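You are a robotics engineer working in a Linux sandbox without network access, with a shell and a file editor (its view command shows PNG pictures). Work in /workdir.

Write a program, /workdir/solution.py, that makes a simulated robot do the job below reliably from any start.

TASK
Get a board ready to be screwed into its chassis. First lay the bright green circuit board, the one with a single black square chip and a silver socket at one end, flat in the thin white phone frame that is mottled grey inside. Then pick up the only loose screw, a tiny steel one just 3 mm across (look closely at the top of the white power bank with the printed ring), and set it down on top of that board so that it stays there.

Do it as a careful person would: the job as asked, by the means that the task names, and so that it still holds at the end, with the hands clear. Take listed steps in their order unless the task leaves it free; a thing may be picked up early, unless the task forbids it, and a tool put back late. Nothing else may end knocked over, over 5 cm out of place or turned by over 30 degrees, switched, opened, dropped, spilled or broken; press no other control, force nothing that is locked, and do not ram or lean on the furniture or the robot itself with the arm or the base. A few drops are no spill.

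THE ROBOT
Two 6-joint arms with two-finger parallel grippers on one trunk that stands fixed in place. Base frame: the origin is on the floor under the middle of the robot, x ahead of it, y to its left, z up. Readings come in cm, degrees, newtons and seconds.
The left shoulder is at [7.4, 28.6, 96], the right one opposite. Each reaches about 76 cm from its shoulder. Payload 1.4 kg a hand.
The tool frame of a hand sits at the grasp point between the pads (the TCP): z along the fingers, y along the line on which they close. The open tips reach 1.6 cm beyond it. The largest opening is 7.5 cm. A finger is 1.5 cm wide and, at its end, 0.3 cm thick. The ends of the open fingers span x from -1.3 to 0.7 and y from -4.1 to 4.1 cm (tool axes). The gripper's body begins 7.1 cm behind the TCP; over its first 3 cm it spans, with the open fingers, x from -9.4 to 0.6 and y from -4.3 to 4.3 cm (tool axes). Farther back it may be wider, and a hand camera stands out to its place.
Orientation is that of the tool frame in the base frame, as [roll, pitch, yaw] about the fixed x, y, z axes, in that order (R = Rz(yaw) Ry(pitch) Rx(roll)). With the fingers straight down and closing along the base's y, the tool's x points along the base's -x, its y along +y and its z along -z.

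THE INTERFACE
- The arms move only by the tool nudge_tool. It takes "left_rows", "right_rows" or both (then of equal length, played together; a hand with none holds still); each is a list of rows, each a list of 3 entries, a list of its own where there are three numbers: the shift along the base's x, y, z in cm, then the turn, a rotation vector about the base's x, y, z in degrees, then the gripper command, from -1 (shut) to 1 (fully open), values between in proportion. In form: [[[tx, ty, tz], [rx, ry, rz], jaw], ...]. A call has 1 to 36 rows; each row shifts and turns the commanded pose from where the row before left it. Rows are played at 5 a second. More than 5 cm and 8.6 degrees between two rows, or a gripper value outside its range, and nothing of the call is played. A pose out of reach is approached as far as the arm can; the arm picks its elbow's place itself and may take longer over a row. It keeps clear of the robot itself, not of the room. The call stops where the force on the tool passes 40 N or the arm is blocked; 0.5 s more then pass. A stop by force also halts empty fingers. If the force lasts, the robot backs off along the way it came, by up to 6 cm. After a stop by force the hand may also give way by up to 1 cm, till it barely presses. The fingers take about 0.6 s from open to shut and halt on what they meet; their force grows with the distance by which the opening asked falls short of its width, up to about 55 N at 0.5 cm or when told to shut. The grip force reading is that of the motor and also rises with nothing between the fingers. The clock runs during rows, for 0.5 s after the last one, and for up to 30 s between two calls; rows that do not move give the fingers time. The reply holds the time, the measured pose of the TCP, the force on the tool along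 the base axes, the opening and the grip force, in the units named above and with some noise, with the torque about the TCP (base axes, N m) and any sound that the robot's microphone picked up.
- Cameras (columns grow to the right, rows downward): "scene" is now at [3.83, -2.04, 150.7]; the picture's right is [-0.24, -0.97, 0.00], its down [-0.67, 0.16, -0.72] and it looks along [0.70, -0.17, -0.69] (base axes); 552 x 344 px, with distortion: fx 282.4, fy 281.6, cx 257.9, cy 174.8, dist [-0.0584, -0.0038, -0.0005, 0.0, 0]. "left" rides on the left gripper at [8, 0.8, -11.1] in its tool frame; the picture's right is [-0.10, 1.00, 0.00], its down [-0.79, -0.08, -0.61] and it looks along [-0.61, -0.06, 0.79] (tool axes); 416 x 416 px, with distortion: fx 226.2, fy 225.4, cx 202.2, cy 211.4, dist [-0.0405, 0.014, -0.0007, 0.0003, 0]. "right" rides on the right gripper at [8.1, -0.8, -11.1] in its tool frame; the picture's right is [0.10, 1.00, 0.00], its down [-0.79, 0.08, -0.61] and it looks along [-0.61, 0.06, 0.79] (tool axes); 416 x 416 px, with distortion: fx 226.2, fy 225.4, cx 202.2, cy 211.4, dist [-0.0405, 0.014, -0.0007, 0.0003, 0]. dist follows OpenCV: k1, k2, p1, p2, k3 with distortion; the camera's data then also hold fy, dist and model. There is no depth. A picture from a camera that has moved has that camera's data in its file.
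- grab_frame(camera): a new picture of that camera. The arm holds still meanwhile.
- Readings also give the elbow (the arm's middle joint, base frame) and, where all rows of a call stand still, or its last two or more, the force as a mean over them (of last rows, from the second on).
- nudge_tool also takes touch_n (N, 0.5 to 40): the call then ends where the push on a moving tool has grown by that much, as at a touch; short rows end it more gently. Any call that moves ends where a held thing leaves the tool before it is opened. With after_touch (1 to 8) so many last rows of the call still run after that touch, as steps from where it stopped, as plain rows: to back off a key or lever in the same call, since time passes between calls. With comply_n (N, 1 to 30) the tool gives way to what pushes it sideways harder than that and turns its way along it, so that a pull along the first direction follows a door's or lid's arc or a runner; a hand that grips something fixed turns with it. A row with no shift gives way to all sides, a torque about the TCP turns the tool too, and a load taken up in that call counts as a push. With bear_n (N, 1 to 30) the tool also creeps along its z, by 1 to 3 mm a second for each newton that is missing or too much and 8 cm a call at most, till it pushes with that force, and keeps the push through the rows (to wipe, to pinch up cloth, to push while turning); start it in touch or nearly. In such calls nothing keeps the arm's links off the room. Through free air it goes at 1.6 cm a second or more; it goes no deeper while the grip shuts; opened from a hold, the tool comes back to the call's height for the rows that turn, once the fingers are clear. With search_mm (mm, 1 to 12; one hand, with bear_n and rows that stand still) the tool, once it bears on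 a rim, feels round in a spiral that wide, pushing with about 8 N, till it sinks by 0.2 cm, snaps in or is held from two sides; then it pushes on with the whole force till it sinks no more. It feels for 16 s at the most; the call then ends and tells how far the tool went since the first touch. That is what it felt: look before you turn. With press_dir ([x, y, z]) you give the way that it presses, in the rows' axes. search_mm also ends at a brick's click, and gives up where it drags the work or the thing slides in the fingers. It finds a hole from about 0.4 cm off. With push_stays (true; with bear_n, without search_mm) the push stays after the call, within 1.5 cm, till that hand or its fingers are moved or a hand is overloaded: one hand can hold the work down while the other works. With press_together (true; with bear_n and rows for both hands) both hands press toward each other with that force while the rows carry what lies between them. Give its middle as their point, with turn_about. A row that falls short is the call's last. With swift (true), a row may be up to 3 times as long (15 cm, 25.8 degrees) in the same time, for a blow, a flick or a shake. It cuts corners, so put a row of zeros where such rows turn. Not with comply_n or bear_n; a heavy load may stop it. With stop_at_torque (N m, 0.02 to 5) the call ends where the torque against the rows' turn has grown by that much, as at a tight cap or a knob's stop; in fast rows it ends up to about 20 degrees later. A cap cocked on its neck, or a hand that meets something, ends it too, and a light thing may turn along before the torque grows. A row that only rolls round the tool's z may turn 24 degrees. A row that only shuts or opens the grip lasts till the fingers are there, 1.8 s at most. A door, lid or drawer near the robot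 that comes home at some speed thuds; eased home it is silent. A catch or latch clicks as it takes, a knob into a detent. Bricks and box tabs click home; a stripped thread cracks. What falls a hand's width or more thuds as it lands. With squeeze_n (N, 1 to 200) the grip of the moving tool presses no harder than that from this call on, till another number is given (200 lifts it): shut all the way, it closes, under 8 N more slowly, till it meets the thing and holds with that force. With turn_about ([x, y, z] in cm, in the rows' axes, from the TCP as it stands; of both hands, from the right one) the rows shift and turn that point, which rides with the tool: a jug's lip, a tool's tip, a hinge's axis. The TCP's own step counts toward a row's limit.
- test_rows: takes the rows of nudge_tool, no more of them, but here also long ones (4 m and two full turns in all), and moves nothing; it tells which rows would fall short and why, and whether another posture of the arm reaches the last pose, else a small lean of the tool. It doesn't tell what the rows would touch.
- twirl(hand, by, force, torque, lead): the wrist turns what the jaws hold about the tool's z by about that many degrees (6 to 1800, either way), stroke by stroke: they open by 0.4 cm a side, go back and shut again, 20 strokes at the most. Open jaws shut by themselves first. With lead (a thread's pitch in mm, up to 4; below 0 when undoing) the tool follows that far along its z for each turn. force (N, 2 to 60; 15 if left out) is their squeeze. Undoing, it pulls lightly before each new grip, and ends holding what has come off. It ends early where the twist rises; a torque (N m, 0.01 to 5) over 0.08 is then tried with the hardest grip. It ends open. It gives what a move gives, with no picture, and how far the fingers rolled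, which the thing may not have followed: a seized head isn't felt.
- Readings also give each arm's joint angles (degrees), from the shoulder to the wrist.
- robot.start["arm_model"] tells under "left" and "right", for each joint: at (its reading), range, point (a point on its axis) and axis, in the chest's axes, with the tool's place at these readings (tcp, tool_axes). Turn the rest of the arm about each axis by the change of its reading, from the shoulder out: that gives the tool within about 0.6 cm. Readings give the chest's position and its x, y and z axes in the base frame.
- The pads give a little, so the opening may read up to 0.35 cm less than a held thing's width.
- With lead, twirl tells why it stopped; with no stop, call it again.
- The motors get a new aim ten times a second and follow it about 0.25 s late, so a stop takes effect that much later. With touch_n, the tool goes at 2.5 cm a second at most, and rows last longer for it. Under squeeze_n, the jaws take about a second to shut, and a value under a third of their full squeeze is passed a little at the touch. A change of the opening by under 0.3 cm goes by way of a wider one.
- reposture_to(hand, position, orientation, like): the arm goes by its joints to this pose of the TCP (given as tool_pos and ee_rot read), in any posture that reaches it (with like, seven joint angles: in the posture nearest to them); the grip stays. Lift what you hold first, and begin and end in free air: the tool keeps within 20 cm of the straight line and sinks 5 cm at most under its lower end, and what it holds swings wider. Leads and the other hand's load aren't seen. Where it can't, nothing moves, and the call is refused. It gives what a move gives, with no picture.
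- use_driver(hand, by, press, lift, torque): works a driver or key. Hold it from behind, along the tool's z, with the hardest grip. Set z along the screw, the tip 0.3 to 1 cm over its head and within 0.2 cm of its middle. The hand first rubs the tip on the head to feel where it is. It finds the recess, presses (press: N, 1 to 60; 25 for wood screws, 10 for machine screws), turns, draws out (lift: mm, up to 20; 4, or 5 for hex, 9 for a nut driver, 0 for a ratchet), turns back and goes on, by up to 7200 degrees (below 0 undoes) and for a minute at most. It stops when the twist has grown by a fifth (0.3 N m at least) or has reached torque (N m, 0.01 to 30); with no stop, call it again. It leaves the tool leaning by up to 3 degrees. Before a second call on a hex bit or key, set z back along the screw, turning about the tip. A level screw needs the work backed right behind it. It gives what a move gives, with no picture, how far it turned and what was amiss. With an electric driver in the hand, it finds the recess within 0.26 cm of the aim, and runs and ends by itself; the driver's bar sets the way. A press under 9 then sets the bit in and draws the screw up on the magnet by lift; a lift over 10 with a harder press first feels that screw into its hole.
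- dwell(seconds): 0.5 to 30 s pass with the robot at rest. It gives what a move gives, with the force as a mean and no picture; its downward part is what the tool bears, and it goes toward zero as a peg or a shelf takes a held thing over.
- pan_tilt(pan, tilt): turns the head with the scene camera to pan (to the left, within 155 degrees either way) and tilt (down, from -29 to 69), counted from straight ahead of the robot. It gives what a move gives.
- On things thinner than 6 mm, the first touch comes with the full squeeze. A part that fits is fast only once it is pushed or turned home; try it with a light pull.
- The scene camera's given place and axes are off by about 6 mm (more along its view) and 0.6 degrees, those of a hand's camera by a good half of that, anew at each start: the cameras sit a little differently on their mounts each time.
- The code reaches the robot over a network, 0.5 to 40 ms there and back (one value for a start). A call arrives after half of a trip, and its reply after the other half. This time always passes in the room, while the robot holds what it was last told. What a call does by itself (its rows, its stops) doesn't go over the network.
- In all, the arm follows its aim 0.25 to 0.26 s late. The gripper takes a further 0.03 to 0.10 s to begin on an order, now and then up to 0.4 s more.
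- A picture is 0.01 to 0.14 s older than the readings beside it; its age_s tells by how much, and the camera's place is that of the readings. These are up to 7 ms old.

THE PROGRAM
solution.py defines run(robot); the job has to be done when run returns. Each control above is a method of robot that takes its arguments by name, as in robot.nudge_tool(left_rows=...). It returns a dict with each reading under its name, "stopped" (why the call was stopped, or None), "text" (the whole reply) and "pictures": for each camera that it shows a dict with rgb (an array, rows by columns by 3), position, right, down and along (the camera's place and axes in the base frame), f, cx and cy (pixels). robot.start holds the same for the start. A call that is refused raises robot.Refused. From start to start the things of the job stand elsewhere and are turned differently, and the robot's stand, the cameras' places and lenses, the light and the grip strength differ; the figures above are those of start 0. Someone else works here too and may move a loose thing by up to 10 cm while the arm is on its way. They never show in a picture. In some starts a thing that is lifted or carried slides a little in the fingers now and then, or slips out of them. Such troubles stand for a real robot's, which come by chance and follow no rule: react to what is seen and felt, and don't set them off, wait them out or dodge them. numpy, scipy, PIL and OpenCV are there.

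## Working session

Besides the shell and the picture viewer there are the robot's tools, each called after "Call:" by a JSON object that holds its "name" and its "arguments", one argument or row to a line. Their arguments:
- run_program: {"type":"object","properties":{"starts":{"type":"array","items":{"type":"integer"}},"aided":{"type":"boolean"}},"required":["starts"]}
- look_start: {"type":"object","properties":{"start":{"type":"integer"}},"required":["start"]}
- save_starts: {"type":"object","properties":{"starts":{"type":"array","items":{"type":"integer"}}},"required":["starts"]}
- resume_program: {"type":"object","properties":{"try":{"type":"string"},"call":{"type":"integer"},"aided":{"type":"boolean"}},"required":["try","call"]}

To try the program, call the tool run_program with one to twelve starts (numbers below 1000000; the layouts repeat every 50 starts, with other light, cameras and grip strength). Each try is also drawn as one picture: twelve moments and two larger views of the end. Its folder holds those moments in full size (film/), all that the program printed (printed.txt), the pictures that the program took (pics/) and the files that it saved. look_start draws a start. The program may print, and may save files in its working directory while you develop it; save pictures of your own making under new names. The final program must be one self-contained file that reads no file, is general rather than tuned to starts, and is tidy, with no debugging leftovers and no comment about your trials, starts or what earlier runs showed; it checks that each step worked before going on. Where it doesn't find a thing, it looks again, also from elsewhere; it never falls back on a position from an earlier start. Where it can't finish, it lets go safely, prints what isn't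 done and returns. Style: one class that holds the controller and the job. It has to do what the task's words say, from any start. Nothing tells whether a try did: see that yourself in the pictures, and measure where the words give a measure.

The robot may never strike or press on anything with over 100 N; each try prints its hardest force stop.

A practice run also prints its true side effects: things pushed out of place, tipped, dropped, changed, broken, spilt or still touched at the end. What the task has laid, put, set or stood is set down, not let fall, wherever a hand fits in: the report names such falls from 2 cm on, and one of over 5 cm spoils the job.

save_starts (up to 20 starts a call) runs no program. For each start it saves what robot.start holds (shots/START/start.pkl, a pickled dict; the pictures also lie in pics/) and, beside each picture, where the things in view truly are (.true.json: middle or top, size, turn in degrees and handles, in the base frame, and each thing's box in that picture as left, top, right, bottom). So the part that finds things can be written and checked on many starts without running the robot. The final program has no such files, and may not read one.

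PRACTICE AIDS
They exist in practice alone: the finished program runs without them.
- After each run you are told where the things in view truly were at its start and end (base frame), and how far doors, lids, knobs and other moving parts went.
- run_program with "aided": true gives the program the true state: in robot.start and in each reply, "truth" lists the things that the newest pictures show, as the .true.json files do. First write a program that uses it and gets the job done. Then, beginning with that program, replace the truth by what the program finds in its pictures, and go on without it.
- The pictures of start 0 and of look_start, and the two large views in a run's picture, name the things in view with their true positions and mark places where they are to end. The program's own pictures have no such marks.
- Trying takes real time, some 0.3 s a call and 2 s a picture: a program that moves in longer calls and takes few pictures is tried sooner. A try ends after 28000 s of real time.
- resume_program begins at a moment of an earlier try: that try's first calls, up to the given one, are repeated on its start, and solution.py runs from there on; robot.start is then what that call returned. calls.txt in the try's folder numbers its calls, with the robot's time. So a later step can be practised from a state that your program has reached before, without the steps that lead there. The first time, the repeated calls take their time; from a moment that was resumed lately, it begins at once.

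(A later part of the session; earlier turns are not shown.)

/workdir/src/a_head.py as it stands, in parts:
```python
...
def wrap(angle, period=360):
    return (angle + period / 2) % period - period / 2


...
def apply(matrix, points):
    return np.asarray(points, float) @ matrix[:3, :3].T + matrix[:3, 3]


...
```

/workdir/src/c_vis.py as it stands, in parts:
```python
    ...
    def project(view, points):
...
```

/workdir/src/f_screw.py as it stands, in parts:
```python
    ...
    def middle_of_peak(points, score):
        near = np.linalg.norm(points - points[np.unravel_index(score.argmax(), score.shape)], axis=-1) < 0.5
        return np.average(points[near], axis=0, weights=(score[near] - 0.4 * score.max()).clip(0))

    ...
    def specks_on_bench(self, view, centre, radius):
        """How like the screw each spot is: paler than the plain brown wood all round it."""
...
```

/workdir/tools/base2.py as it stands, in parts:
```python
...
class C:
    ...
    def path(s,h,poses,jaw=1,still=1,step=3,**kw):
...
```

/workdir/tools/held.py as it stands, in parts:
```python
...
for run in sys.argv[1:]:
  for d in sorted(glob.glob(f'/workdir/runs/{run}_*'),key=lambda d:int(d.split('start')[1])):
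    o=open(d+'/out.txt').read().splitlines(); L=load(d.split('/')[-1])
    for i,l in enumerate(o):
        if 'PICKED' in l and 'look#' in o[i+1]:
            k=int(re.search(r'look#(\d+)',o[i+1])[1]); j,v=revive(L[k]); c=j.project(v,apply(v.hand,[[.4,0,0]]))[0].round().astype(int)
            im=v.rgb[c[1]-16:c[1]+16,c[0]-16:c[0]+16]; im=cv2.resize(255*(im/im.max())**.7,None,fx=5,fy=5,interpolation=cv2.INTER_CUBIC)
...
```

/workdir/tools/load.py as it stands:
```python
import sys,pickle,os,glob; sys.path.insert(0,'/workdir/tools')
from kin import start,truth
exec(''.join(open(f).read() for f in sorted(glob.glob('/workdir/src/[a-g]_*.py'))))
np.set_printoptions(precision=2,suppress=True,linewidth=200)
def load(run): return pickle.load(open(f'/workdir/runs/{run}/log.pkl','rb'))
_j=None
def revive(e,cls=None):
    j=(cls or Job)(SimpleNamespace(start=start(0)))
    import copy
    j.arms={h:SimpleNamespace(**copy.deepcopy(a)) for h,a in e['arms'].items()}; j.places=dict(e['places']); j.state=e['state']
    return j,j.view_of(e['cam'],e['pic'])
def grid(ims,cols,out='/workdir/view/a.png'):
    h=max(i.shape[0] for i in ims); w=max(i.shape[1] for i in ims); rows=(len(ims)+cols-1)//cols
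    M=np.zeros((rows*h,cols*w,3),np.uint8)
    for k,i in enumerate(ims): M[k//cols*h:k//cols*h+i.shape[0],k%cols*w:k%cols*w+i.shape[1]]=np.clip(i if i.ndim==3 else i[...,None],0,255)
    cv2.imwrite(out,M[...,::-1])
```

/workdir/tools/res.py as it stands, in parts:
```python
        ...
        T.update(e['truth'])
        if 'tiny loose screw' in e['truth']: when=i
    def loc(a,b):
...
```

```bash
cd /workdir; cat > /tmp/v2.py <<'E'
import sys; sys.path.insert(0,'/workdir/tools')
from load import *
ims=[]
for s in (11,16,17,21,35):
    L=load('044_start%d'%s); n=[0,0]
    for k,e in enumerate(L):
        t=e['truth'].get('tiny loose screw')
        if not t or t['centre'][2]>76.4 or e['cam']=='scene': continue
        j,v=revive(e); lean=np.degrees(np.arccos(-v.hand[2,2]))
        if lean<25: continue
        lie=t['tilt']>45
        if n[lie]>=(4 if lie else 2): continue
        if 'box' in t: c=np.array([(t['box'][0]+t['box'][2])/2,(t['box'][1]+t['box'][3])/2])
        else:
            try: P,S=j.specks_on_bench(v,np.array(t['centre']),4)
            except RuntimeError: continue
            c=j.project(v,j.middle_of_peak(P,S)[None])[0]
        n[lie]+=1; c=c.round().astype(int); im=v.rgb[max(0,c[1]-12):c[1]+12,c[0]-12:c[0]+12]
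        im=cv2.resize(255*(im/im.max()),None,fx=8,fy=8,interpolation=cv2.INTER_CUBIC)
        face=np.degrees(np.arctan2(v.camera[1,2],v.camera[0,2]))
        cv2.putText(im,'%d t%d y%.0f d%.0f'%(s,t['tilt'],wrap(t['yaw']-face),np.linalg.norm(v.camera[:3,3]-t['centre'])),(2,12),0,.42,(255,255,0),1); ims.append(im)
grid(ims,7)
E
python3 /tmp/v2.py
```

```text
(no output)
```

View /workdir/view/a.png

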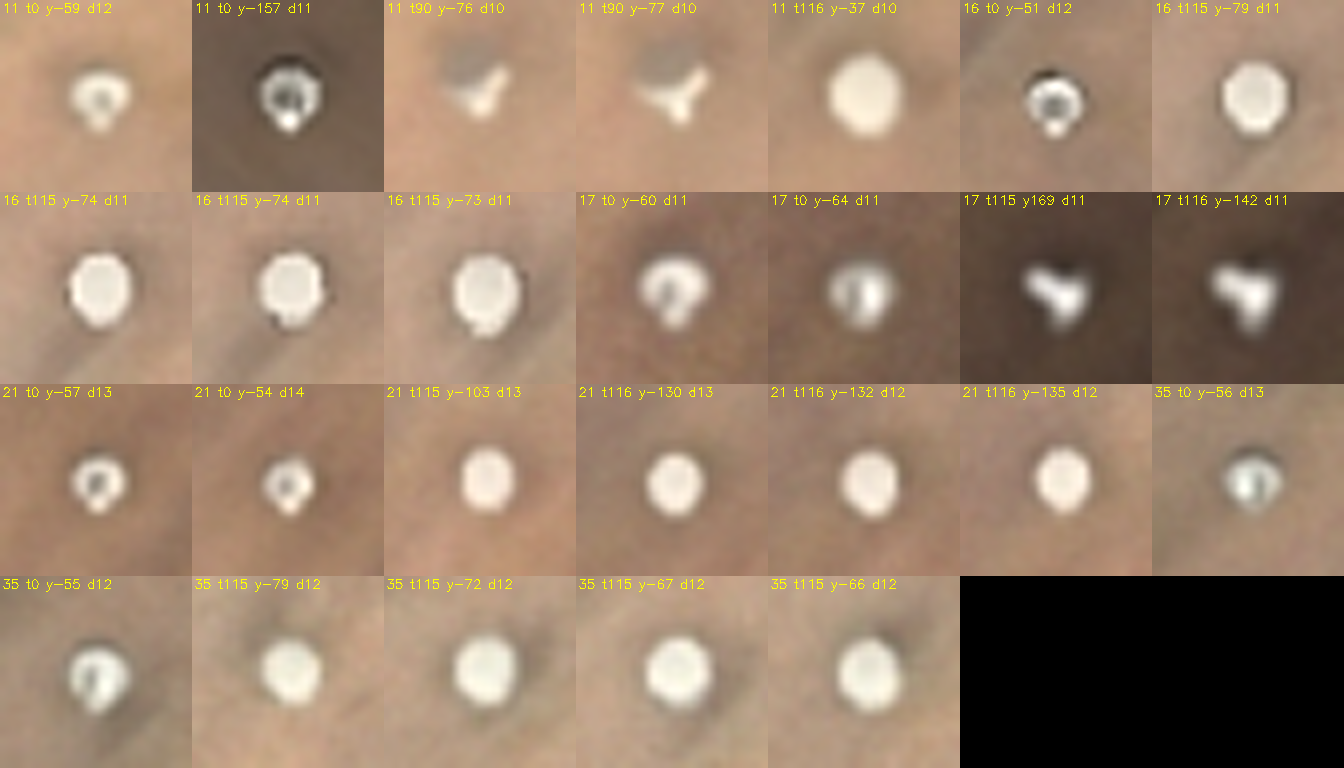

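```bash
cd /workdir; cat > /tmp/v3.py <<'E'
import sys; sys.path.insert(0,'/workdir/tools')
from load import *
import re
ims=[]
def add(L,k,label,col):
    j,v=revive(L[k]); c=j.project(v,apply(v.hand,[[.2,0,0]]))[0].round().astype(int)
    im=v.rgb[c[1]-12:c[1]+16,c[0]-12:c[0]+12]; im=cv2.resize(255*(im/im.max())**.7,None,fx=6,fy=6,interpolation=cv2.INTER_CUBIC)
    for n,t in enumerate(label): cv2.putText(im,t,(2,12+14*n),0,.42,col,1)
    ims.append(im)
for s in (11,16,17,21,35):
    L=load('044_start%d'%s)
    for l in open('runs/044_start%d/out.txt'%s):
        m=re.search(r'was (\d+) L\d+ x (\S+) y (\S+) dz \S+ grip (0\.2\d)/(\d+) #(\d+) .* tilt (\d+)',l)
        if m and (m[1]=='0' or m[7]=='0'): add(L,int(m[6]),['%d %s>%s'%(s,m[1],m[7]),'x%s y%s'%(m[2],m[3])],(255,255,0) if m[7]=='0' else (255,0,0))
for run in ('031','033'):
  for d in sorted(glob.glob(f'/workdir/runs/{run}_*'),key=lambda d:int(d.split('start')[1])):
    o=open(d+'/out.txt').read().splitlines(); L=load(d.split('/')[-1])
    for i,l in enumerate(o):
        if 'PICKED' in l and 'look#' in o[i+1] and ' op 0.2' in l: add(L,int(re.search(r'look#(\d+)',o[i+1])[1]),[d[14:]+l.split()[3]],(0,255,255))
grid(ims,10)
E
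python3 /tmp/v3.py; grep -h "tiny\|screw\[" runs/044_start11/out.txt | grep -E "7[89]\.[0-9]\]/" | tail -14 | sed 's/board[^ ]* [^ ]* [^ ]* //' 
```

```text
  look#20 left t=165 screw[36.2, -2.0, 78.8]/-108.0/6
  look#27 left t=235 screw[35.5, -1.4, 78.8]/-107.0/11
  look#33 left t=289 screw[35.6, -1.4, 78.9]/-113.0/4
  look#39 left t=351 screw[35.7, -1.7, 78.6]/-113.0/3
  look#48 left t=462 screw[35.8, -2.1, 78.4]/-109.0/8
  look#77 left t=873 screw[36.3, -3.0, 78.1]/-114.0/4
  look#89 left t=1052 screw[36.4, -3.6, 78.4]/-113.0/4
  look#98 left t=1171 screw[35.8, -3.4, 78.4]/-116.0/4
  look#120 left t=1475 screw[36.4, -3.4, 78.7]/-144.0/86
```

View /workdir/view/a.png

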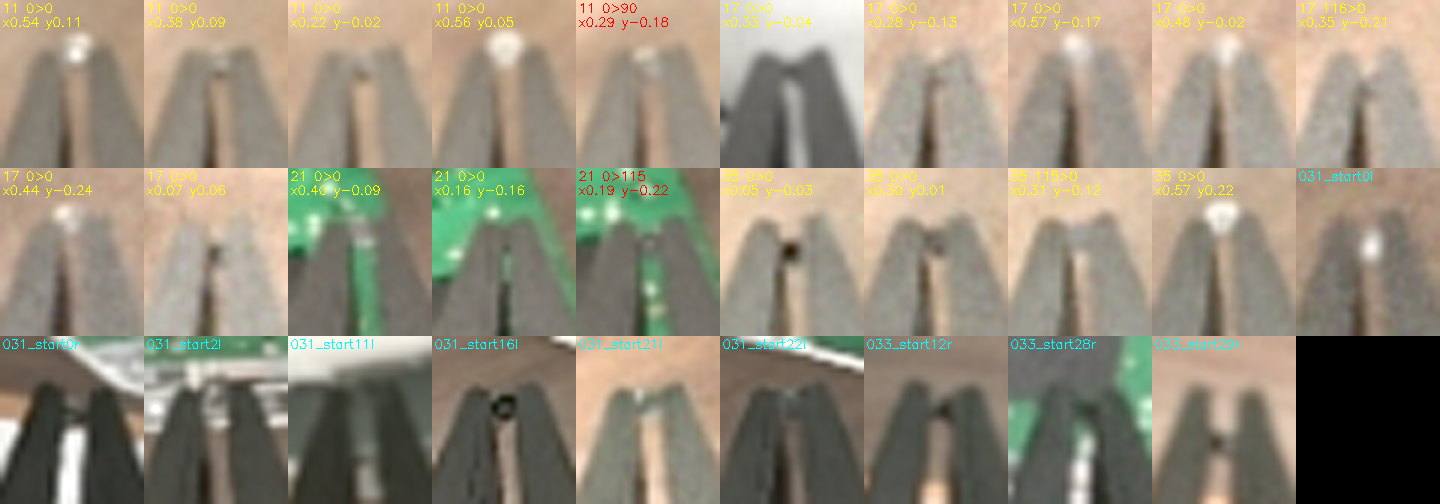

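```bash
cd /workdir && ls && wc -l src/*.py && cat build.sh && cat src/a_head.py src/b_kin.py
```

```text
__pycache__
build.sh
pics
runs
shots
solution.py
src
src_old1
src_old2
src_old3
src_old4
src_old5
src_old6
start0
tools
view
  137 src/a_head.py
  276 src/b_kin.py
  194 src/c_vis.py
  100 src/d_find.py
   75 src/dev.py
  150 src/e_board.py
  267 src/f_screw.py
   49 src/g_job.py
 1248 total
#!/bin/bash
cd /workdir; cat src/[a-g]_*.py "$@" > solution.py; python3 -m py_compile solution.py
"""Lay the green board in the phone frame, then set the loose screw down on the board.

Lengths are in cm and angles in degrees. A pose is a 4 x 4 matrix in the base frame, and the
pose of a hand is taken midway between the ends of its fingers. The arms' readings are off by
some degrees, so every close look at a thing that lies flat also tells how the hand truly stands.
"""
import itertools
from contextlib import suppress
from types import SimpleNamespace

import cv2
import numpy as np
from scipy.ndimage import map_coordinates, median_filter
from scipy.optimize import least_squares
from scipy.spatial.transform import Rotation

HANDS = ("left", "right")
JOINTS = [0, 1, 3, 4, 5, 6]
BENCH_HEIGHT = 76.0
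TIP_BEYOND_TCP = 1.6
WIDEST_OPENING = 7.5
PAD_GIVE = 0.04
TIP_CORNERS = np.array([[0.6, 0, 0], [-0.46, 0, 0]])
POISE_HEIGHT = 1.2
CREEP = 0.6
CARRY_HEIGHT = 79.6
STEEPEST_LEAN = 47
CELL = 0.05

BOARD = SimpleNamespace(name="board", length=9.0, width=6.0, height=0.16, corner=0.4)
SOCKET = SimpleNamespace(length=1.35, width=1.0, height=0.45, corner=0, foot=(3.8, 0, 0.16))
CHIP = (-2.6, 0, 0.25)
FRAME = SimpleNamespace(name="frame", length=14.9, width=7.3, height=0.6, corner=1.4)
BANK = SimpleNamespace(name="power bank", length=19.0, width=8.0, height=1.8, corner=1.4)
# The bank's outline doesn't tell its ends apart, so its button is given room at both.
BUTTON = SimpleNamespace(length=1.6, width=1.6, height=0.1, corner=0.8, feet=[(-8.1, -2.5, 1.8), (8.1, 2.5, 1.8)])
# The fingers let go of the screw by a hair only: on opening wider they would drag the board along.
SCREW = SimpleNamespace(name="screw", width=0.3, height=0.3, squeeze=8, opening=3.0, parting=0.7)
# Spots on the board for the screw, each with a cost; the plain field before the socket is best.
SCREW_SPOTS = {(2, 0): 0, (2.1, 1.2): 1, (2.1, -1.2): 1, (0, 0): 2, (-0.3, 1.4): 3, (-0.3, -1.4): 3, (-2.6, 0): 5}

# Outline of a finger as its own hand's camera sees it; y counts from the finger's pad.
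FINGER = np.array([
    [-3.41, 0.0, -4.19], [-2.24, 0.0, -2.30], [-1.13, 0.0, -0.80], [-0.46, 0.0, -0.15],
    [0.64, 0.0, -0.16], [0.5, 0.35, 0.0], [0.5, 0.53, -1.02], [0.5, 0.82, -2.64],
    [0.5, 1.64, -4.62], [0.5, 2.36, -6.35]])


def pose(position=(0, 0, 0), turn=(0, 0, 0)):
    """The pose with this position and rotation vector."""
    matrix = np.eye(4)
    matrix[:3, :3] = cv2.Rodrigues(np.radians(np.asarray(turn, float)))[0]
    matrix[:3, 3] = position
    return matrix


def turn_of(matrix):
    return Rotation.from_matrix(matrix[:3, :3]).as_rotvec(degrees=True)


def yaw_of(matrix):
    return np.degrees(np.arctan2(matrix[1, 0], matrix[0, 0]))


def wrap(angle, period=360):
    return (angle + period / 2) % period - period / 2


def inverse(matrix):
    return np.linalg.inv(matrix)


def apply(matrix, points):
    return np.asarray(points, float) @ matrix[:3, :3].T + matrix[:3, 3]


def about(point, turn):
    """The motion that turns everything about this point."""
    return pose(point, turn) @ pose(-np.asarray(point, float))


def raised(matrix, height):
    return pose((0, 0, height)) @ matrix


def hand_pose(point, yaw=0.0, lean=0.0):
    """Fingers down on the point with the camera facing along yaw; lean swings the wrist back."""
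    return pose(point, (0, 0, yaw)) @ pose(turn=(0, 180 - lean, 0))


def resting_pose(point, yaw, lean):
    """Like hand_pose, but resting at the point's height, with the part of the pads that comes lowest around it."""
    hand = hand_pose(point, yaw, lean) @ pose((-0.17 - lean / 130, 0, 0))
    return raised(hand, point[2] - apply(hand, TIP_CORNERS)[:, 2].min())


def distance_outside(thing, place, points):
    """How far points lie outside a thing's outline, seen from above; negative inside it."""
    beyond = np.abs(apply(inverse(place), points)[..., :2]) - [thing.length / 2, thing.width / 2] + thing.corner
    return np.linalg.norm(beyond.clip(0), axis=-1) + beyond.max(-1).clip(max=0) - thing.corner


def blur(image, sigma):
    return cv2.GaussianBlur(image.astype(np.float32), (0, 0), sigma / CELL)


def grow(image, radius):
    disc = cv2.getStructuringElement(cv2.MORPH_ELLIPSE, (2 * round(radius / CELL) + 1,) * 2)
    return cv2.dilate(image.astype(np.float32), disc).astype(image.dtype)


def around(image, radius):
    """The highest value on a circle round each cell."""
    cells = round(radius / CELL)
    circle = cv2.circle(np.zeros((2 * cells + 3,) * 2, np.uint8), (cells + 1, cells + 1), cells, 1, 2)
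    return cv2.dilate(image.astype(np.float32), circle)


def other_hand(hand):
    return HANDS[1 - HANDS.index(hand)]


def require(condition, trouble):
    if not condition:
        raise RuntimeError(trouble)


class Job:
    def __init__(self, robot):
        self.robot = robot
        self.state = robot.start
        self.arms = {hand: self.describe_arm(hand) for hand in HANDS}
        self.places, self.doubted_places = {}, []
        self.board_view = self.bare_view = None
        self.screw, self.support, self.misses = None, None, []
        self.troubles = []

    # ------------------------------------------------------------------ kinematics

    def describe_arm(self, hand):
        start = self.robot.start
        model = start["arm_model"][hand]
        chest = np.array(start["chest position"])
        axes = np.array(model["axis"])[JOINTS]
        tool = pose(chest + model["tcp"], turn_of(np.array(model["tool_axes"]).T))
        return SimpleNamespace(
            at=np.array(model["at"])[JOINTS], range=np.array(model["range"])[JOINTS],
            points=np.array(model["point"])[JOINTS] + chest,
            axes=axes / np.linalg.norm(axes, axis=1, keepdims=True),
            tip=tool @ pose((0, 0, TIP_BEYOND_TCP)), aim=self.reading(hand), jaw=1.0,
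            mount=inverse(self.reading(hand)) @ self.camera_pose(start["pictures"][hand]),
            mount_shift=np.zeros(3), errors=[], load=None, taken_at=None, touched_at=0.0,
            shut_opening=0.0, shut_force=0.0)

    def reading(self, hand):
        turn = Rotation.from_euler("xyz", self.state[hand + "_ee_rot"], degrees=True)
        tool = pose(self.state[hand + "_tool_pos"], turn.as_rotvec(degrees=True))
        return tool @ pose((0, 0, TIP_BEYOND_TCP))

    def error_near(self, hand, point):
        """The tilt and the height that the hand's readings lack there, going by the looks taken nearest."""
        samples = [(1e-9, np.zeros(4))] + [(1 / (np.linalg.norm(place - point) ** 4 + 50), error)
                                           for place, error in self.arms[hand].errors]
        return sum(weight * error for weight, error in samples) / sum(weight for weight, _ in samples)

    def as_true(self, hand, read):
        error = self.error_near(hand, read[:3, 3])
        return raised(about(read[:3, 3], error[:3]) @ read, error[3])

    def as_read(self, hand, true):
        error = self.error_near(hand, true[:3, 3])
        return raised(about(true[:3, 3], -error[:3]) @ true, -error[3])

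    def where(self, hand):
        return self.as_true(hand, self.reading(hand))

    def forward(self, hand, angles):
        """The hand's pose at these joint angles, and its Jacobian."""
        arm = self.arms[hand]
        chain, axes, points = np.eye(4), [], []
        for axis, point, change in zip(arm.axes, arm.points, angles - arm.at):
            axes.append(chain[:3, :3] @ axis)
            points.append(apply(chain, point))
            chain = chain @ about(point, axis * change)
        tip = chain @ arm.tip
        return tip, np.vstack([np.cross(axes, tip[:3, 3] - np.array(points)).T, np.array(axes).T])

    def solve(self, hand, target, margin=1.0):
        """Joint angles for a pose that keep a margin from the stops and from a straight elbow."""
        arm = self.arms[hand]
        low, high = arm.range[:, 0] + margin, arm.range[:, 1] - margin
        low[2] = 18 + 3 * margin
        offset = target[:2, 3] - arm.points[0, :2]
        bearing = np.degrees(np.arctan2(offset[1], offset[0]))
        roll = wrap(np.degrees(np.arctan2(-target[0, 1], target[1, 1])) - bearing)
        angles = np.array([bearing * arm.axes[0, 2], 45, 75, 50, 90, -roll * arm.axes[0, 2]])
        weight = np.array([1, 1, 1, 20, 20, 20.0])
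        previous = np.inf
        for step in range(40):
            angles = np.clip(angles, low, high)
            tip, jacobian = self.forward(hand, angles)
            error = weight * np.r_[target[:3, 3] - tip[:3, 3], np.radians(turn_of(target @ inverse(tip)))]
            size = np.linalg.norm(error)
            if size < 0.01:
                return angles
            if step > 5 and size > 0.95 * previous:
                break
            previous, jacobian = size, jacobian * weight[:, None]
            change = np.degrees(np.linalg.solve(jacobian.T @ jacobian + 0.3 * np.eye(6), jacobian.T @ error))
            angles = angles + change * min(1, 30 / np.abs(change).max())
        return None

    def reaches(self, hand, target, margin=4.0):
        return self.solve(hand, self.as_read(hand, target), margin) is not None

    def bearing(self, hand, point):
        offset = point - self.arms[hand].points[0]
        return np.degrees(np.arctan2(offset[1], offset[0]))

    def stretch(self, hand, point):
        return np.linalg.norm((point - self.arms[hand].points[0])[:2])

    def nearer_hand(self, point):
        return min(HANDS, key=lambda hand: self.stretch(hand, point))

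    def swung(self, hand, start, height):
        """The pose after a turn of the shoulder alone that lifts the hand by this height."""
        angles = self.solve(hand, start, 0)
        twist = self.forward(hand, self.joint_angles(hand) if angles is None else angles)[1][:, 1]
        twist = twist * height / twist[2]
        return pose(twist[:3]) @ about(start[:3, 3], np.degrees(twist[3:])) @ start

    def above(self, hand, target, height):
        """A pose this far over the target; close to it, one that keeps the elbow as it will be down there."""
        if height > 3 and self.reaches(hand, raised(target, height)):
            return raised(target, height)
        return self.as_true(hand, self.swung(hand, self.as_read(hand, target), height))

    # ------------------------------------------------------------------ motion

    def play(self, hand, path, speed=15.0, rest=1, **options):
        """Lead the hand's aim through these poses (as read), at most at this speed in cm/s."""
        arm = self.arms[hand]
        rows = []
        for target in path:
            shift = (target - arm.aim) @ [0, 0, -TIP_BEYOND_TCP, 1]
            turn = turn_of(target @ inverse(arm.aim))
            count = int(np.ceil(max(5 * np.linalg.norm(shift) / speed, np.linalg.norm(turn) / 8, 1e-6)))
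            rows += [[(shift[:3] / count).tolist(), (turn / count).tolist(), arm.jaw]] * count
            arm.aim = target
        rows += [[[0, 0, 0], [0, 0, 0], arm.jaw]] * rest
        told = ""
        for first in range(0, len(rows), 36):
            self.state = self.robot.nudge_tool(**{hand + "_rows": rows[first:first + 36]}, **options)
            told += self.state["text"]
            if self.state["stopped"]:
                break
        if "left the tool" in told:
            arm.load = None
        if self.state["stopped"] or "now the measured" in told:
            arm.aim = self.reading(hand)
        elif "out of reach" in told:
            self.reset_aim(hand)
        require(not self.state["stopped"], f"the {hand} hand stopped: {self.state['stopped']}")

    def reset_aim(self, hand):
        """After a move that fell short, make the hand aim where it is."""
        here = self.reading(hand)
        self.state = self.robot.reposture_to(hand=hand, position=self.state[hand + "_tool_pos"],
                                             orientation=self.state[hand + "_ee_rot"],
                                             like=self.state[hand + "_joint angles"])
        self.arms[hand].aim = here

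    def set_jaw(self, hand, opening, **options):
        self.arms[hand].jaw = 2 * opening / WIDEST_OPENING - 1
        self.play(hand, [], rest=3, **options)

    def joint_angles(self, hand):
        return np.array(self.state[hand + "_joint angles"])[JOINTS]

    def travel(self, hand, target):
        """Go to a pose in free air by way of the joints, not under the straight line, nor over it with a load."""
        arm = self.arms[hand]
        goal = self.as_read(hand, target)
        end = self.solve(hand, goal)
        require(end is not None, f"the {hand} hand can't reach its goal")
        begin, height = self.joint_angles(hand), arm.aim[2, 3]
        count = int(np.abs(end - begin).max() / 5) + 1
        path = []
        for share in np.arange(1, count) / count:
            waypoint = self.forward(hand, begin + share * (end - begin))[0]
            lack = height + share * (goal[2, 3] - height) - waypoint[2, 3]
            path.append(raised(waypoint, lack if arm.load else max(0, lack)))
        self.play(hand, path + [goal], speed=9 if arm.load else 18, rest=3)
        require(np.linalg.norm((goal - self.reading(hand))[:3, 3]) < 3.5, f"the {hand} hand fell short of its goal")

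    def approach(self, hand, target, heights, sight):
        """Come down over a target by stages; at each, sight() tells anew where it is, till it stays put."""
        heights = list(heights)
        for _ in range(len(heights) + 5):
            expected = self.as_read(hand, target)
            self.travel(hand, self.above(hand, target, heights[0]))
            target = sight()
            if np.linalg.norm((self.as_read(hand, target) - expected)[:3, 3]) < 0.3 * heights[0]:
                heights.pop(0)
            if not heights:
                return target
        require(False, f"the {hand} hand's target doesn't stay put")

    def is_over(self, hand, target, tolerance):
        """Whether the hand is within tolerance of a target, along and across its fingers."""
        miss = (self.where(hand) - target)[:2, 3]
        across = target[:2, 1] / np.linalg.norm(target[:2, 1])
        return abs(miss @ [across[1], -across[0]]) < tolerance[0] and abs(miss @ across) < tolerance[1]

    def land(self, hand, target, tolerance, depth, sight=None):
        """Bring the hand down on a surface, again till it rests on the target, which sight() may put right."""
        drift = np.zeros(3)
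        for _ in range(6):
            aim = pose(-drift) @ self.as_read(hand, target)
            self.poise(hand, aim, max(min(tolerance) / 2, 0.1))
            self.touch_down(hand, aim[2, 3] - depth)
            target = sight() if sight else target
            if self.is_over(hand, target, tolerance):
                return target
            drift += 0.7 * ((self.reading(hand) - aim)[:3, 3] * [1, 1, 0] - drift)
            self.lift(hand, POISE_HEIGHT)
        require(False, f"the {hand} hand doesn't come down where it should")

    def poise(self, hand, goal, tolerance):
        """Settle a shoulder's turn above the goal; a fading wiggle frees the joints from their friction."""
        aim = self.swung(hand, goal, POISE_HEIGHT)
        for _ in range(4):
            angles = self.solve(hand, aim, 0)
            require(angles is not None, f"the {hand} hand can't reach down there")
            wiggle = [angles + np.array([0.5, 0, -1.1, 0.7, 0.6, 0.7]) * (-1) ** k * (1 - k / 8) for k in range(8)]
            self.play(hand, [aim] * 3 + [self.forward(hand, each)[0] for each in wiggle] + [aim], speed=6)
            here = self.reading(hand)
            landing = self.swung(hand, here, goal[2, 3] - here[2, 3])
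            shift, turn = (goal - landing)[:3, 3], turn_of(goal @ inverse(landing))
            if np.linalg.norm(shift) < tolerance and np.linalg.norm(turn) < 5 * tolerance:
                return
            aim = pose(0.7 * shift) @ about(aim[:3, 3], 0.7 * turn) @ aim

    def touch_down(self, hand, floor):
        """Lower the hand by the shoulder till it reads this height or trails its aim more than friction explains."""
        arm = self.arms[hand]
        step = POISE_HEIGHT
        for _ in range(20):
            self.play(hand, [self.swung(hand, arm.aim, -step)], speed=2.5)
            here = self.reading(hand)
            lever = np.linalg.norm(here[:2, 3] - arm.points[0, :2])
            arm.touched_at = here[2, 3]
            if here[2, 3] < floor:
                return
            if here[2, 3] - arm.aim[2, 3] > lever * np.radians(1.5):
                self.play(hand, [self.swung(hand, here, -lever * np.radians(0.6))])
                self.stay_down(hand)
                return
            step = np.clip(here[2, 3] - floor, 0.2, 0.35)
        require(False, f"the {hand} hand found no surface under it")

    def stay_down(self, hand):
        """Bring the hand back on the surface if it has come off it since the touch."""
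        arm = self.arms[hand]
        for _ in range(4):
            if self.reading(hand)[2, 3] > arm.touched_at + 0.2:
                self.play(hand, [self.swung(hand, arm.aim, -0.25)], speed=2.5)

    def lift(self, hand, height):
        self.play(hand, [self.swung(hand, self.reading(hand), height + 0.7)], speed=4)

    def rise(self, hand, height=CARRY_HEIGHT):
        lack = height - self.where(hand)[2, 3]
        if lack > 0.5:
            self.lift(hand, lack)

    def grasp(self, hand, thing):
        """Shut the fingers on the thing between them and lift it; fingers that rise meanwhile have slid over it."""
        arm, height = self.arms[hand], self.reading(hand)[2, 3]
        with suppress(RuntimeError):
            self.set_jaw(hand, 0, squeeze_n=thing.squeeze)
        arm.load, arm.taken_at = thing, self.where(hand)
        slid_over = thing is SCREW and self.reading(hand)[2, 3] > height + 0.13
        if self.state["stopped"] or slid_over or not self.holds(hand):
            self.release(hand)
            require(False, f"the fingers missed the {thing.name}")
        self.rise(hand)

    def holds(self, hand):
        """Whether the load is still there; one so thin that it sinks into the pads shows in the force alone."""
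        arm = self.arms[hand]
        width, force = self.state[hand + "_opening"] - arm.shut_opening, self.state[hand + "_finger_force"]
        if arm.load is None or force < 1.5 or (width < PAD_GIVE and abs(force - arm.shut_force) < 2):
            return False
        return 0.93 * arm.load.width - 0.38 < width < arm.load.width + 0.4

    def release(self, hand):
        arm = self.arms[hand]
        self.set_jaw(hand, arm.load.parting)
        arm.load = None
        self.lift(hand, 3)

    def park(self, hand):
        require(not self.holds(hand), f"the {hand} hand still holds something")
        if self.arms[hand].jaw < 1:
            self.rise(hand)
            self.set_jaw(hand, WIDEST_OPENING)
        target = hand_pose((27, 40 if hand == "left" else -42, 93))
        if np.linalg.norm((target - self.where(hand))[:3, 3]) > 4:
            self.rise(hand, BENCH_HEIGHT + 7)
            self.travel(hand, target)
```

```bash
cd /workdir && cat src/c_vis.py src/d_find.py
```

```text
    # ------------------------------------------------------------------ pictures

    @staticmethod
    def camera_pose(picture):
        axes = np.array([picture["right"], picture["down"], picture["along"]]).T
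        return pose(picture["position"], turn_of(axes))

    @staticmethod
    def project(view, points):
        local = apply(inverse(view.camera), points)
        x, y = (local[..., i] / np.maximum(local[..., 2], 1e-3) for i in (0, 1))
        x, y = np.clip(x, -1.6, 1.6), np.clip(y, -1.6, 1.6)
        lens, r2 = view.lens, x * x + y * y
        k1, k2, p1, p2, k3 = lens["dist"]
        radial = 1 + r2 * (k1 + r2 * (k2 + r2 * k3))
        return np.stack([lens["cx"] + lens["f"] * (x * radial + 2 * p1 * x * y + p2 * (r2 + 2 * x * x)),
                         lens["cy"] + lens["fy"] * (y * radial + p1 * (r2 + 2 * y * y) + 2 * p2 * x * y)], -1)

    @staticmethod
    def sample(image, pixels, mode="constant"):
        return map_coordinates(image, [pixels[..., 1], pixels[..., 0]], order=1, mode=mode)

    def view_of(self, camera, picture):
        """A picture with its camera's true pose and the pixels that the hand itself leaves free."""
        rgb = picture["rgb"].astype(np.float32)
        view = SimpleNamespace(name=camera, lens=picture, rgb=rgb, camera=self.camera_pose(picture),
                               free=np.ones(rgb.shape[:2], np.float32))
        view.pivot = view.camera[:3, 3]
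        smooth = cv2.GaussianBlur(rgb, (0, 0), 0.8)
        view.green = np.clip((smooth[..., 1] - smooth[..., ::2].max(-1)) / (0.12 * smooth[..., 1] + 3), 0, 1)
        view.brown = cv2.dilate((smooth[..., 0] - smooth[..., 2]) / (smooth[..., 0] + 15), np.ones((3, 3)))
        if camera in HANDS:
            arm = self.arms[camera]
            view.hand = self.as_true(camera, view.camera @ inverse(arm.mount))
            view.camera = view.hand @ pose(arm.mount_shift) @ arm.mount
            view.pivot = view.hand[:3, 3]
            for finger in self.finger_outlines(camera):
                self.hide(view, apply(view.hand, finger), 2)
            rack = [[0.6, y, z] for z, ys in ((-6.3, (-7, 0, 7)), (-11, (7, 0, -7))) for y in ys]
            self.hide(view, apply(view.hand, rack), 2)
        return view

    def look(self, camera):
        return self.view_of(camera, self.robot.grab_frame(camera=camera)["pictures"][camera])

    def hide(self, view, polygon, margin):
        pixels = [np.round(self.project(view, polygon)).astype(np.int32)]
        cv2.fillPoly(view.free, pixels, 0)
        cv2.polylines(view.free, pixels, True, 0, 2 * margin + 1)

    def finger_outlines(self, hand):
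        finger = FINGER + [0, self.state[hand + "_opening"] / 2, 0]
        return finger, finger * [1, -1, 1]

    def find_edges(self, view, points, directions, strength, reach):
        """Across each point of an outline, the subpixel place where strength(profile) peaks."""
        pixels = self.project(view, points)
        along = self.project(view, points + 0.01 * directions) - pixels
        normals = along[:, ::-1] * [1, -1] / (np.linalg.norm(along, axis=1, keepdims=True) + 1e-12)
        steps = np.arange(-reach - 1, reach + 1.01, 0.25)
        lines = pixels[:, None] + normals[:, None] * steps[:, None]
        profile = np.stack([self.sample(view.rgb[..., i], lines) for i in range(3)], -1)
        jump = strength(profile[:, :-8], profile[:, 8:], np.stack([lines[:, :-8], lines[:, 8:]]))
        steps = steps[4:-4]
        peak = jump.max(1)
        weight = np.clip(jump - peak[:, None] / 2, 0, None) * (np.abs(steps - steps[jump.argmax(1), None]) < 2.5)
        offsets = (weight * steps).sum(1) / (weight.sum(1) + 1e-9)
        return pixels + normals * offsets[:, None], normals, peak

    def calibrate_mount(self, hand, picture):
        """Find how the camera sits on the hand from where it sees the open fingers."""
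        arm = self.arms[hand]
        points, directions = [], []
        for finger in self.finger_outlines(hand):
            for a, b in zip(finger[:-1], finger[1:]):
                for share in np.arange(0.1, 1, 0.2):
                    points.append(a + share * (b - a))
                    directions.append(b - a)
        points, directions = np.array(points), np.array(directions)
        view = SimpleNamespace(lens=picture, rgb=cv2.GaussianBlur(picture["rgb"].astype(np.float32), (0, 0), 0.7))

        def contrast(inner, outer, _):
            change = inner - outer
            return np.hypot(change.mean(-1), 2.5 * (change[..., 0] - change[..., 2]))

        def misses(shift):
            view.camera = pose(shift) @ arm.mount
            return ((self.project(view, points) - edges) * normals).sum(1)[peak > 14]

        best = np.inf
        for across in ((0, 0, 0), (0.4, 0, 0.3), (-0.4, 0, -0.3), (0, 0.4, 0), (0, -0.4, 0)):
            shift = np.array(across, float)
            for reach in (8, 5, 3, 3):
                view.camera = pose(shift) @ arm.mount
                edges, normals, peak = self.find_edges(view, points, directions, contrast, reach)
                shift = least_squares(lambda s: np.r_[misses(s), s], shift, loss="cauchy", f_scale=0.5).x
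            cost = -np.exp(-misses(shift) ** 2).sum()
            if cost < best:
                best, arm.mount_shift = cost, shift

    @staticmethod
    def rim_of(thing, height=0.0):
        corners = np.array([[1, 1], [-1, 1], [-1, -1], [1, -1]]) * [thing.length / 2, thing.width / 2]
        return np.c_[corners, np.full(4, height)]

    def fit_outline(self, view, thing, guess, slack=(2.0, 0.5), reaches=(8, 4, 2, 2)):
        """Fit a thing's pose to its outline; slack is how far its tilt and height may differ from the guess."""
        corners = self.rim_of(thing)
        points, directions = [], []
        for a, b in zip(corners, np.roll(corners, -1, 0)):
            length = np.linalg.norm(b - a)
            for distance in np.linspace(thing.corner, length - thing.corner, 24):
                points.append(a + (b - a) * distance / length)
                directions.append((b - a) / length)
        points, directions = np.array(points), np.array(directions)
        inside = self.project(view, apply(guess, 0.6 * points + [0, 0, thing.height]))
        green = np.median(self.sample(view.rgb[..., 1], inside, "nearest"))
        tint = np.percentile(self.sample(view.brown, inside, "nearest"), 35)

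        def step_out(outer, inner, lines):
            if thing is BOARD:
                jump = (inner - outer) @ [-1, 1, 0] / (0.07 * green + 3)
            else:
                wood = np.percentile(outer[..., 0], 20, axis=1, keepdims=True)
                jump = (inner - outer) @ [-0.6, 0, 1] / (0.1 * wood + 2)
                jump = jump * (self.sample(view.brown, 1.5 * lines[0] - 0.5 * lines[1]) > tint + 0.09)
                white = inner.min(-1)
                rim = (white - outer.min(-1)) / 10 * (white / white.max(1, keepdims=True).clip(1)) ** 5
                jump = np.where(faces_camera[:, None] & (reach < 9), rim, jump)
            return np.where((self.sample(view.free, lines) > 0.99).all(0), jump, 0)

        def moved(change):
            return pose(change[3:]) @ about(view.pivot, change[:3]) @ guess

        def misses(change):
            return ((self.project(view, apply(moved(change), points)) - edges) * normals).sum(1)

        change = np.zeros(6)
        for reach in reaches:
            eye = apply(inverse(moved(change)), view.camera[:3, 3])
            faces_camera = np.cross(eye - points, directions)[:, 2] > 0
            points[:, 2] = np.where(faces_camera & (thing is BOARD), 0, thing.height)
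            edges, normals, peak = self.find_edges(view, apply(moved(change), points),
                                                   directions @ moved(change)[:3, :3].T, step_out, reach)
            found = peak > 1
            if found.sum() < 12:
                return None
            prior = 0.8 / np.array([slack[0], slack[0], 60, 30, 30, slack[1]])
            fit = least_squares(lambda c: np.r_[misses(c)[found], c * prior], change,
                                loss="soft_l1" if reach > 2 else "cauchy", f_scale=0.5)
            change = fit.x
        pixels = self.project(view, apply(moved(change), points))
        visible = self.sample(cv2.erode(view.free, np.ones((5, 5))), pixels) > 0.99
        if thing is not BOARD:
            visible &= self.sample(view.green, pixels) < 0.9
        good = found & visible & (np.abs(misses(change)) < 1.0)
        return SimpleNamespace(pose=moved(change), support=good.sum() / max(visible.sum(), 1), seen=good.mean(),
                               sides=good.reshape(4, -1).sum(1), edges=edges[good],
                               strain=np.abs(change[[0, 1, 5]] / [slack[0], slack[0], slack[1]]).max())

    def guess_places(self, view, thing, centre, radius, base, count=4):
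        """The likeliest poses of a thing, from a picture redrawn as seen from straight above."""
        cell = 0.35
        steps = np.arange(-radius - thing.length / 2, radius + thing.length / 2, cell)
        x, y = np.meshgrid(centre[0] + steps, centre[1] + steps)
        pixels = self.project(view, np.stack([x, y, np.full_like(x, base + thing.height / 2)], -1))
        known = self.sample(view.free, pixels) > 0.99
        if known.sum() < 100:
            return []
        rgb = np.stack([self.sample(view.rgb[..., i], pixels) for i in range(3)], -1)
        alike = self.sample(view.green, pixels)
        if thing is not BOARD:
            wood = np.percentile(rgb[..., 2][known], 35)
            pale = np.clip((rgb.min(-1) / (wood + 1) - 1.25) / 0.6, 0, 1)
            alike = np.maximum(pale, alike) if thing is FRAME else pale
        evidence = np.where(known, alike - 0.5, 0).astype(np.float32)
        span = np.arange(-int(thing.length * 0.6 / cell) - 3, int(thing.length * 0.6 / cell) + 4) * cell
        u, v = np.meshgrid(span, span)
        yaws, scores = np.arange(0, 180, 6), []
        for yaw in np.radians(yaws):
            outside = np.maximum(np.abs(u * np.cos(yaw) + v * np.sin(yaw)) - thing.length / 2,
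                                 np.abs(v * np.cos(yaw) - u * np.sin(yaw)) - thing.width / 2)
            inner, ring = outside < -0.2, (outside > 0.3) & (outside < 1.5)
            kernel = (inner / inner.sum() - ring / ring.sum()).astype(np.float32)
            scores.append(cv2.filter2D(evidence, -1, kernel, borderType=cv2.BORDER_CONSTANT))
        score, yaw = np.max(scores, 0), yaws[np.argmax(scores, 0)]
        score[np.hypot(x - centre[0], y - centre[1]) > radius] = 0
        guesses = []
        while len(guesses) < count and score.max() > 0.3:
            best = np.unravel_index(score.argmax(), score.shape)
            guesses.append((score[best], pose((x[best], y[best], base), (0, 0, yaw[best]))))
            score[np.hypot(x - x[best], y - y[best]) < 4] = 0
        return guesses

    # ------------------------------------------------------------------ finding things

    def survey(self):
        """With both hands out of the way, note where the head camera sees the three things."""
        for hand in HANDS:
            self.park(hand)
        self.places.pop(BOARD.name, None)
        for pan, tilt in ((-4, 54), (-25, 60), (18, 60), (-4, 42)):
            self.state = self.robot.pan_tilt(pan=pan, tilt=tilt)
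            view = self.look("scene")
            for thing in (BANK, FRAME, BOARD):
                ranked = []
                for score, guess in self.guess_places(view, thing, (52, -4), 42, BENCH_HEIGHT):
                    view.pivot = guess[:3, 3]
                    fit = self.fit_outline(view, thing, guess, (0.3, 0.3), (3, 2, 2))
                    if score > 0.6 and fit and fit.support > 0.78 and (fit.strain < 15 or thing is BOARD):
                        ranked.append((score + fit.support - fit.strain / 200, guess[:3, 3], yaw_of(fit.pose)))
                if ranked:
                    _, position, yaw = max(ranked, key=lambda entry: entry[0])
                    self.places[thing.name] = pose(position, (0, 0, yaw))
                    if thing is BOARD:
                        self.places[BOARD.name] = self.socket_ahead(view, self.places[BOARD.name])
                    if thing is BANK:
                        self.hide(view, apply(self.places[BANK.name], self.rim_of(BANK, 1.0)), 0)
            missing = [thing.name for thing in (BANK, FRAME, BOARD) if thing.name not in self.places]
            if not missing:
                return
        require(False, "not found on the bench: " + ", ".join(missing))

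    def best_fit(self, view, thing, guess, slack, radius=13.0):
        """The best fit of a thing's outline at or around a guess, facing the same way, or None."""
        others = self.guess_places(view, thing, guess[:2, 3], radius, guess[2, 3], 2) if radius else []
        rival = FRAME if thing is BANK else BANK
        guesses = [guess] + [other for _, other in others
                             if distance_outside(rival, self.places[rival.name], other[:3, 3]) > 0]
        fits = [self.fit_outline(view, thing, each, slack, reaches)
                for each in guesses for reaches in ((5, 3, 2, 2), (24, 14, 8, 5, 3, 2))]

        def credible(fit):
            if np.linalg.norm((fit.pose - guess)[:3, 3]) < 0.7 and fit.strain < 1.5:
                return fit.support > 0.5 and fit.seen > 0.2
            return fit.support > 0.75 and fit.seen > 0.3 and fit.strain < 4 and (fit.sides > 4).sum() >= 3

        fits = [fit for fit in fits if fit and credible(fit)]
        for fit in fits:
            fit.pose = fit.pose @ pose(turn=(0, 0, 180 * (fit.pose[:3, 0] @ guess[:3, 0] < 0)))
        return max(fits, key=lambda fit: fit.seen + fit.support - 0.03 * fit.strain, default=None)

    def spot(self, view, thing, radius=13.0):
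        """Find a flat-lying thing in a hand's picture, and learn from it how the hand truly stands."""
        arm = self.arms[view.name]
        last = self.places[thing.name]
        known = any(np.linalg.norm(place - view.pivot) < 10 for place, _ in arm.errors)
        fit = self.best_fit(view, thing, raised(last, BENCH_HEIGHT - last[2, 3]),
                            (1.5, 0.5) if known else (4.0, 1.2), radius)
        require(fit, f"the {view.name} hand's camera doesn't find the {thing.name}")
        tilt = np.degrees(np.cross(fit.pose[:3, 2], [0, 0, 1]))
        levelling = about(view.pivot, tilt)
        sag = BENCH_HEIGHT - (levelling @ fit.pose)[2, 3]
        levelling = raised(levelling, sag)
        error = self.error_near(view.name, view.pivot) + np.r_[tilt, sag]
        view.camera, view.hand = levelling @ view.camera, levelling @ view.hand
        view.pivot = view.hand[:3, 3]
        arm.errors = [entry for entry in arm.errors if np.linalg.norm(entry[0] - view.pivot) > 9]
        arm.errors.append((view.pivot, error))
        place = levelling @ fit.pose
        self.shift_thing(thing, pose(place[:3, 3], (0, 0, yaw_of(place))))
        return self.places[thing.name]

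    def shift_thing(self, thing, place):
        """Note a thing's new place; what lies on it goes along."""
        last = self.places[thing.name]
        if thing is self.support:
            self.screw = apply(place @ inverse(last), self.screw)
        if thing is FRAME and distance_outside(FRAME, last, self.places[BOARD.name][:3, 3]) < 0:
            self.places[BOARD.name] = place @ inverse(last) @ self.places[BOARD.name]
        self.places[thing.name] = place

    def viewpoint(self, hand, point, yaw=None, least_lean=18):
        """A pose within reach that has the point well in view, a little way ahead of the fingers."""
        bearing = self.bearing(hand, point)
        for facing in (bearing if yaw is None else yaw, bearing):
            for lean in range(least_lean, 52, 4):
                target = hand_pose(point, facing, lean) @ pose((-1.5, 0, -8))
                if self.reaches(hand, target, 7):
                    return target
        require(False, f"the {hand} hand can't get a view there")

    def inspect(self, hand, thing, yaw=None, least_lean=14):
        """Take a good look at a thing from above, moving again if it isn't where it was thought to be."""
        self.park(other_hand(hand))
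        for turn in (0, 0, 25, -25):
            point = np.r_[self.places[thing.name][:2, 3], BENCH_HEIGHT + thing.height]
            facing = (self.bearing(hand, point) if yaw is None else yaw) + turn
            self.travel(hand, self.viewpoint(hand, point, facing, least_lean))
            view = self.look(hand)
            with suppress(RuntimeError):
                if np.linalg.norm(self.spot(view, thing)[:2, 3] - point[:2]) < 2.5:
                    return view
        require(False, f"the {hand} hand's camera doesn't find the {thing.name}")
```

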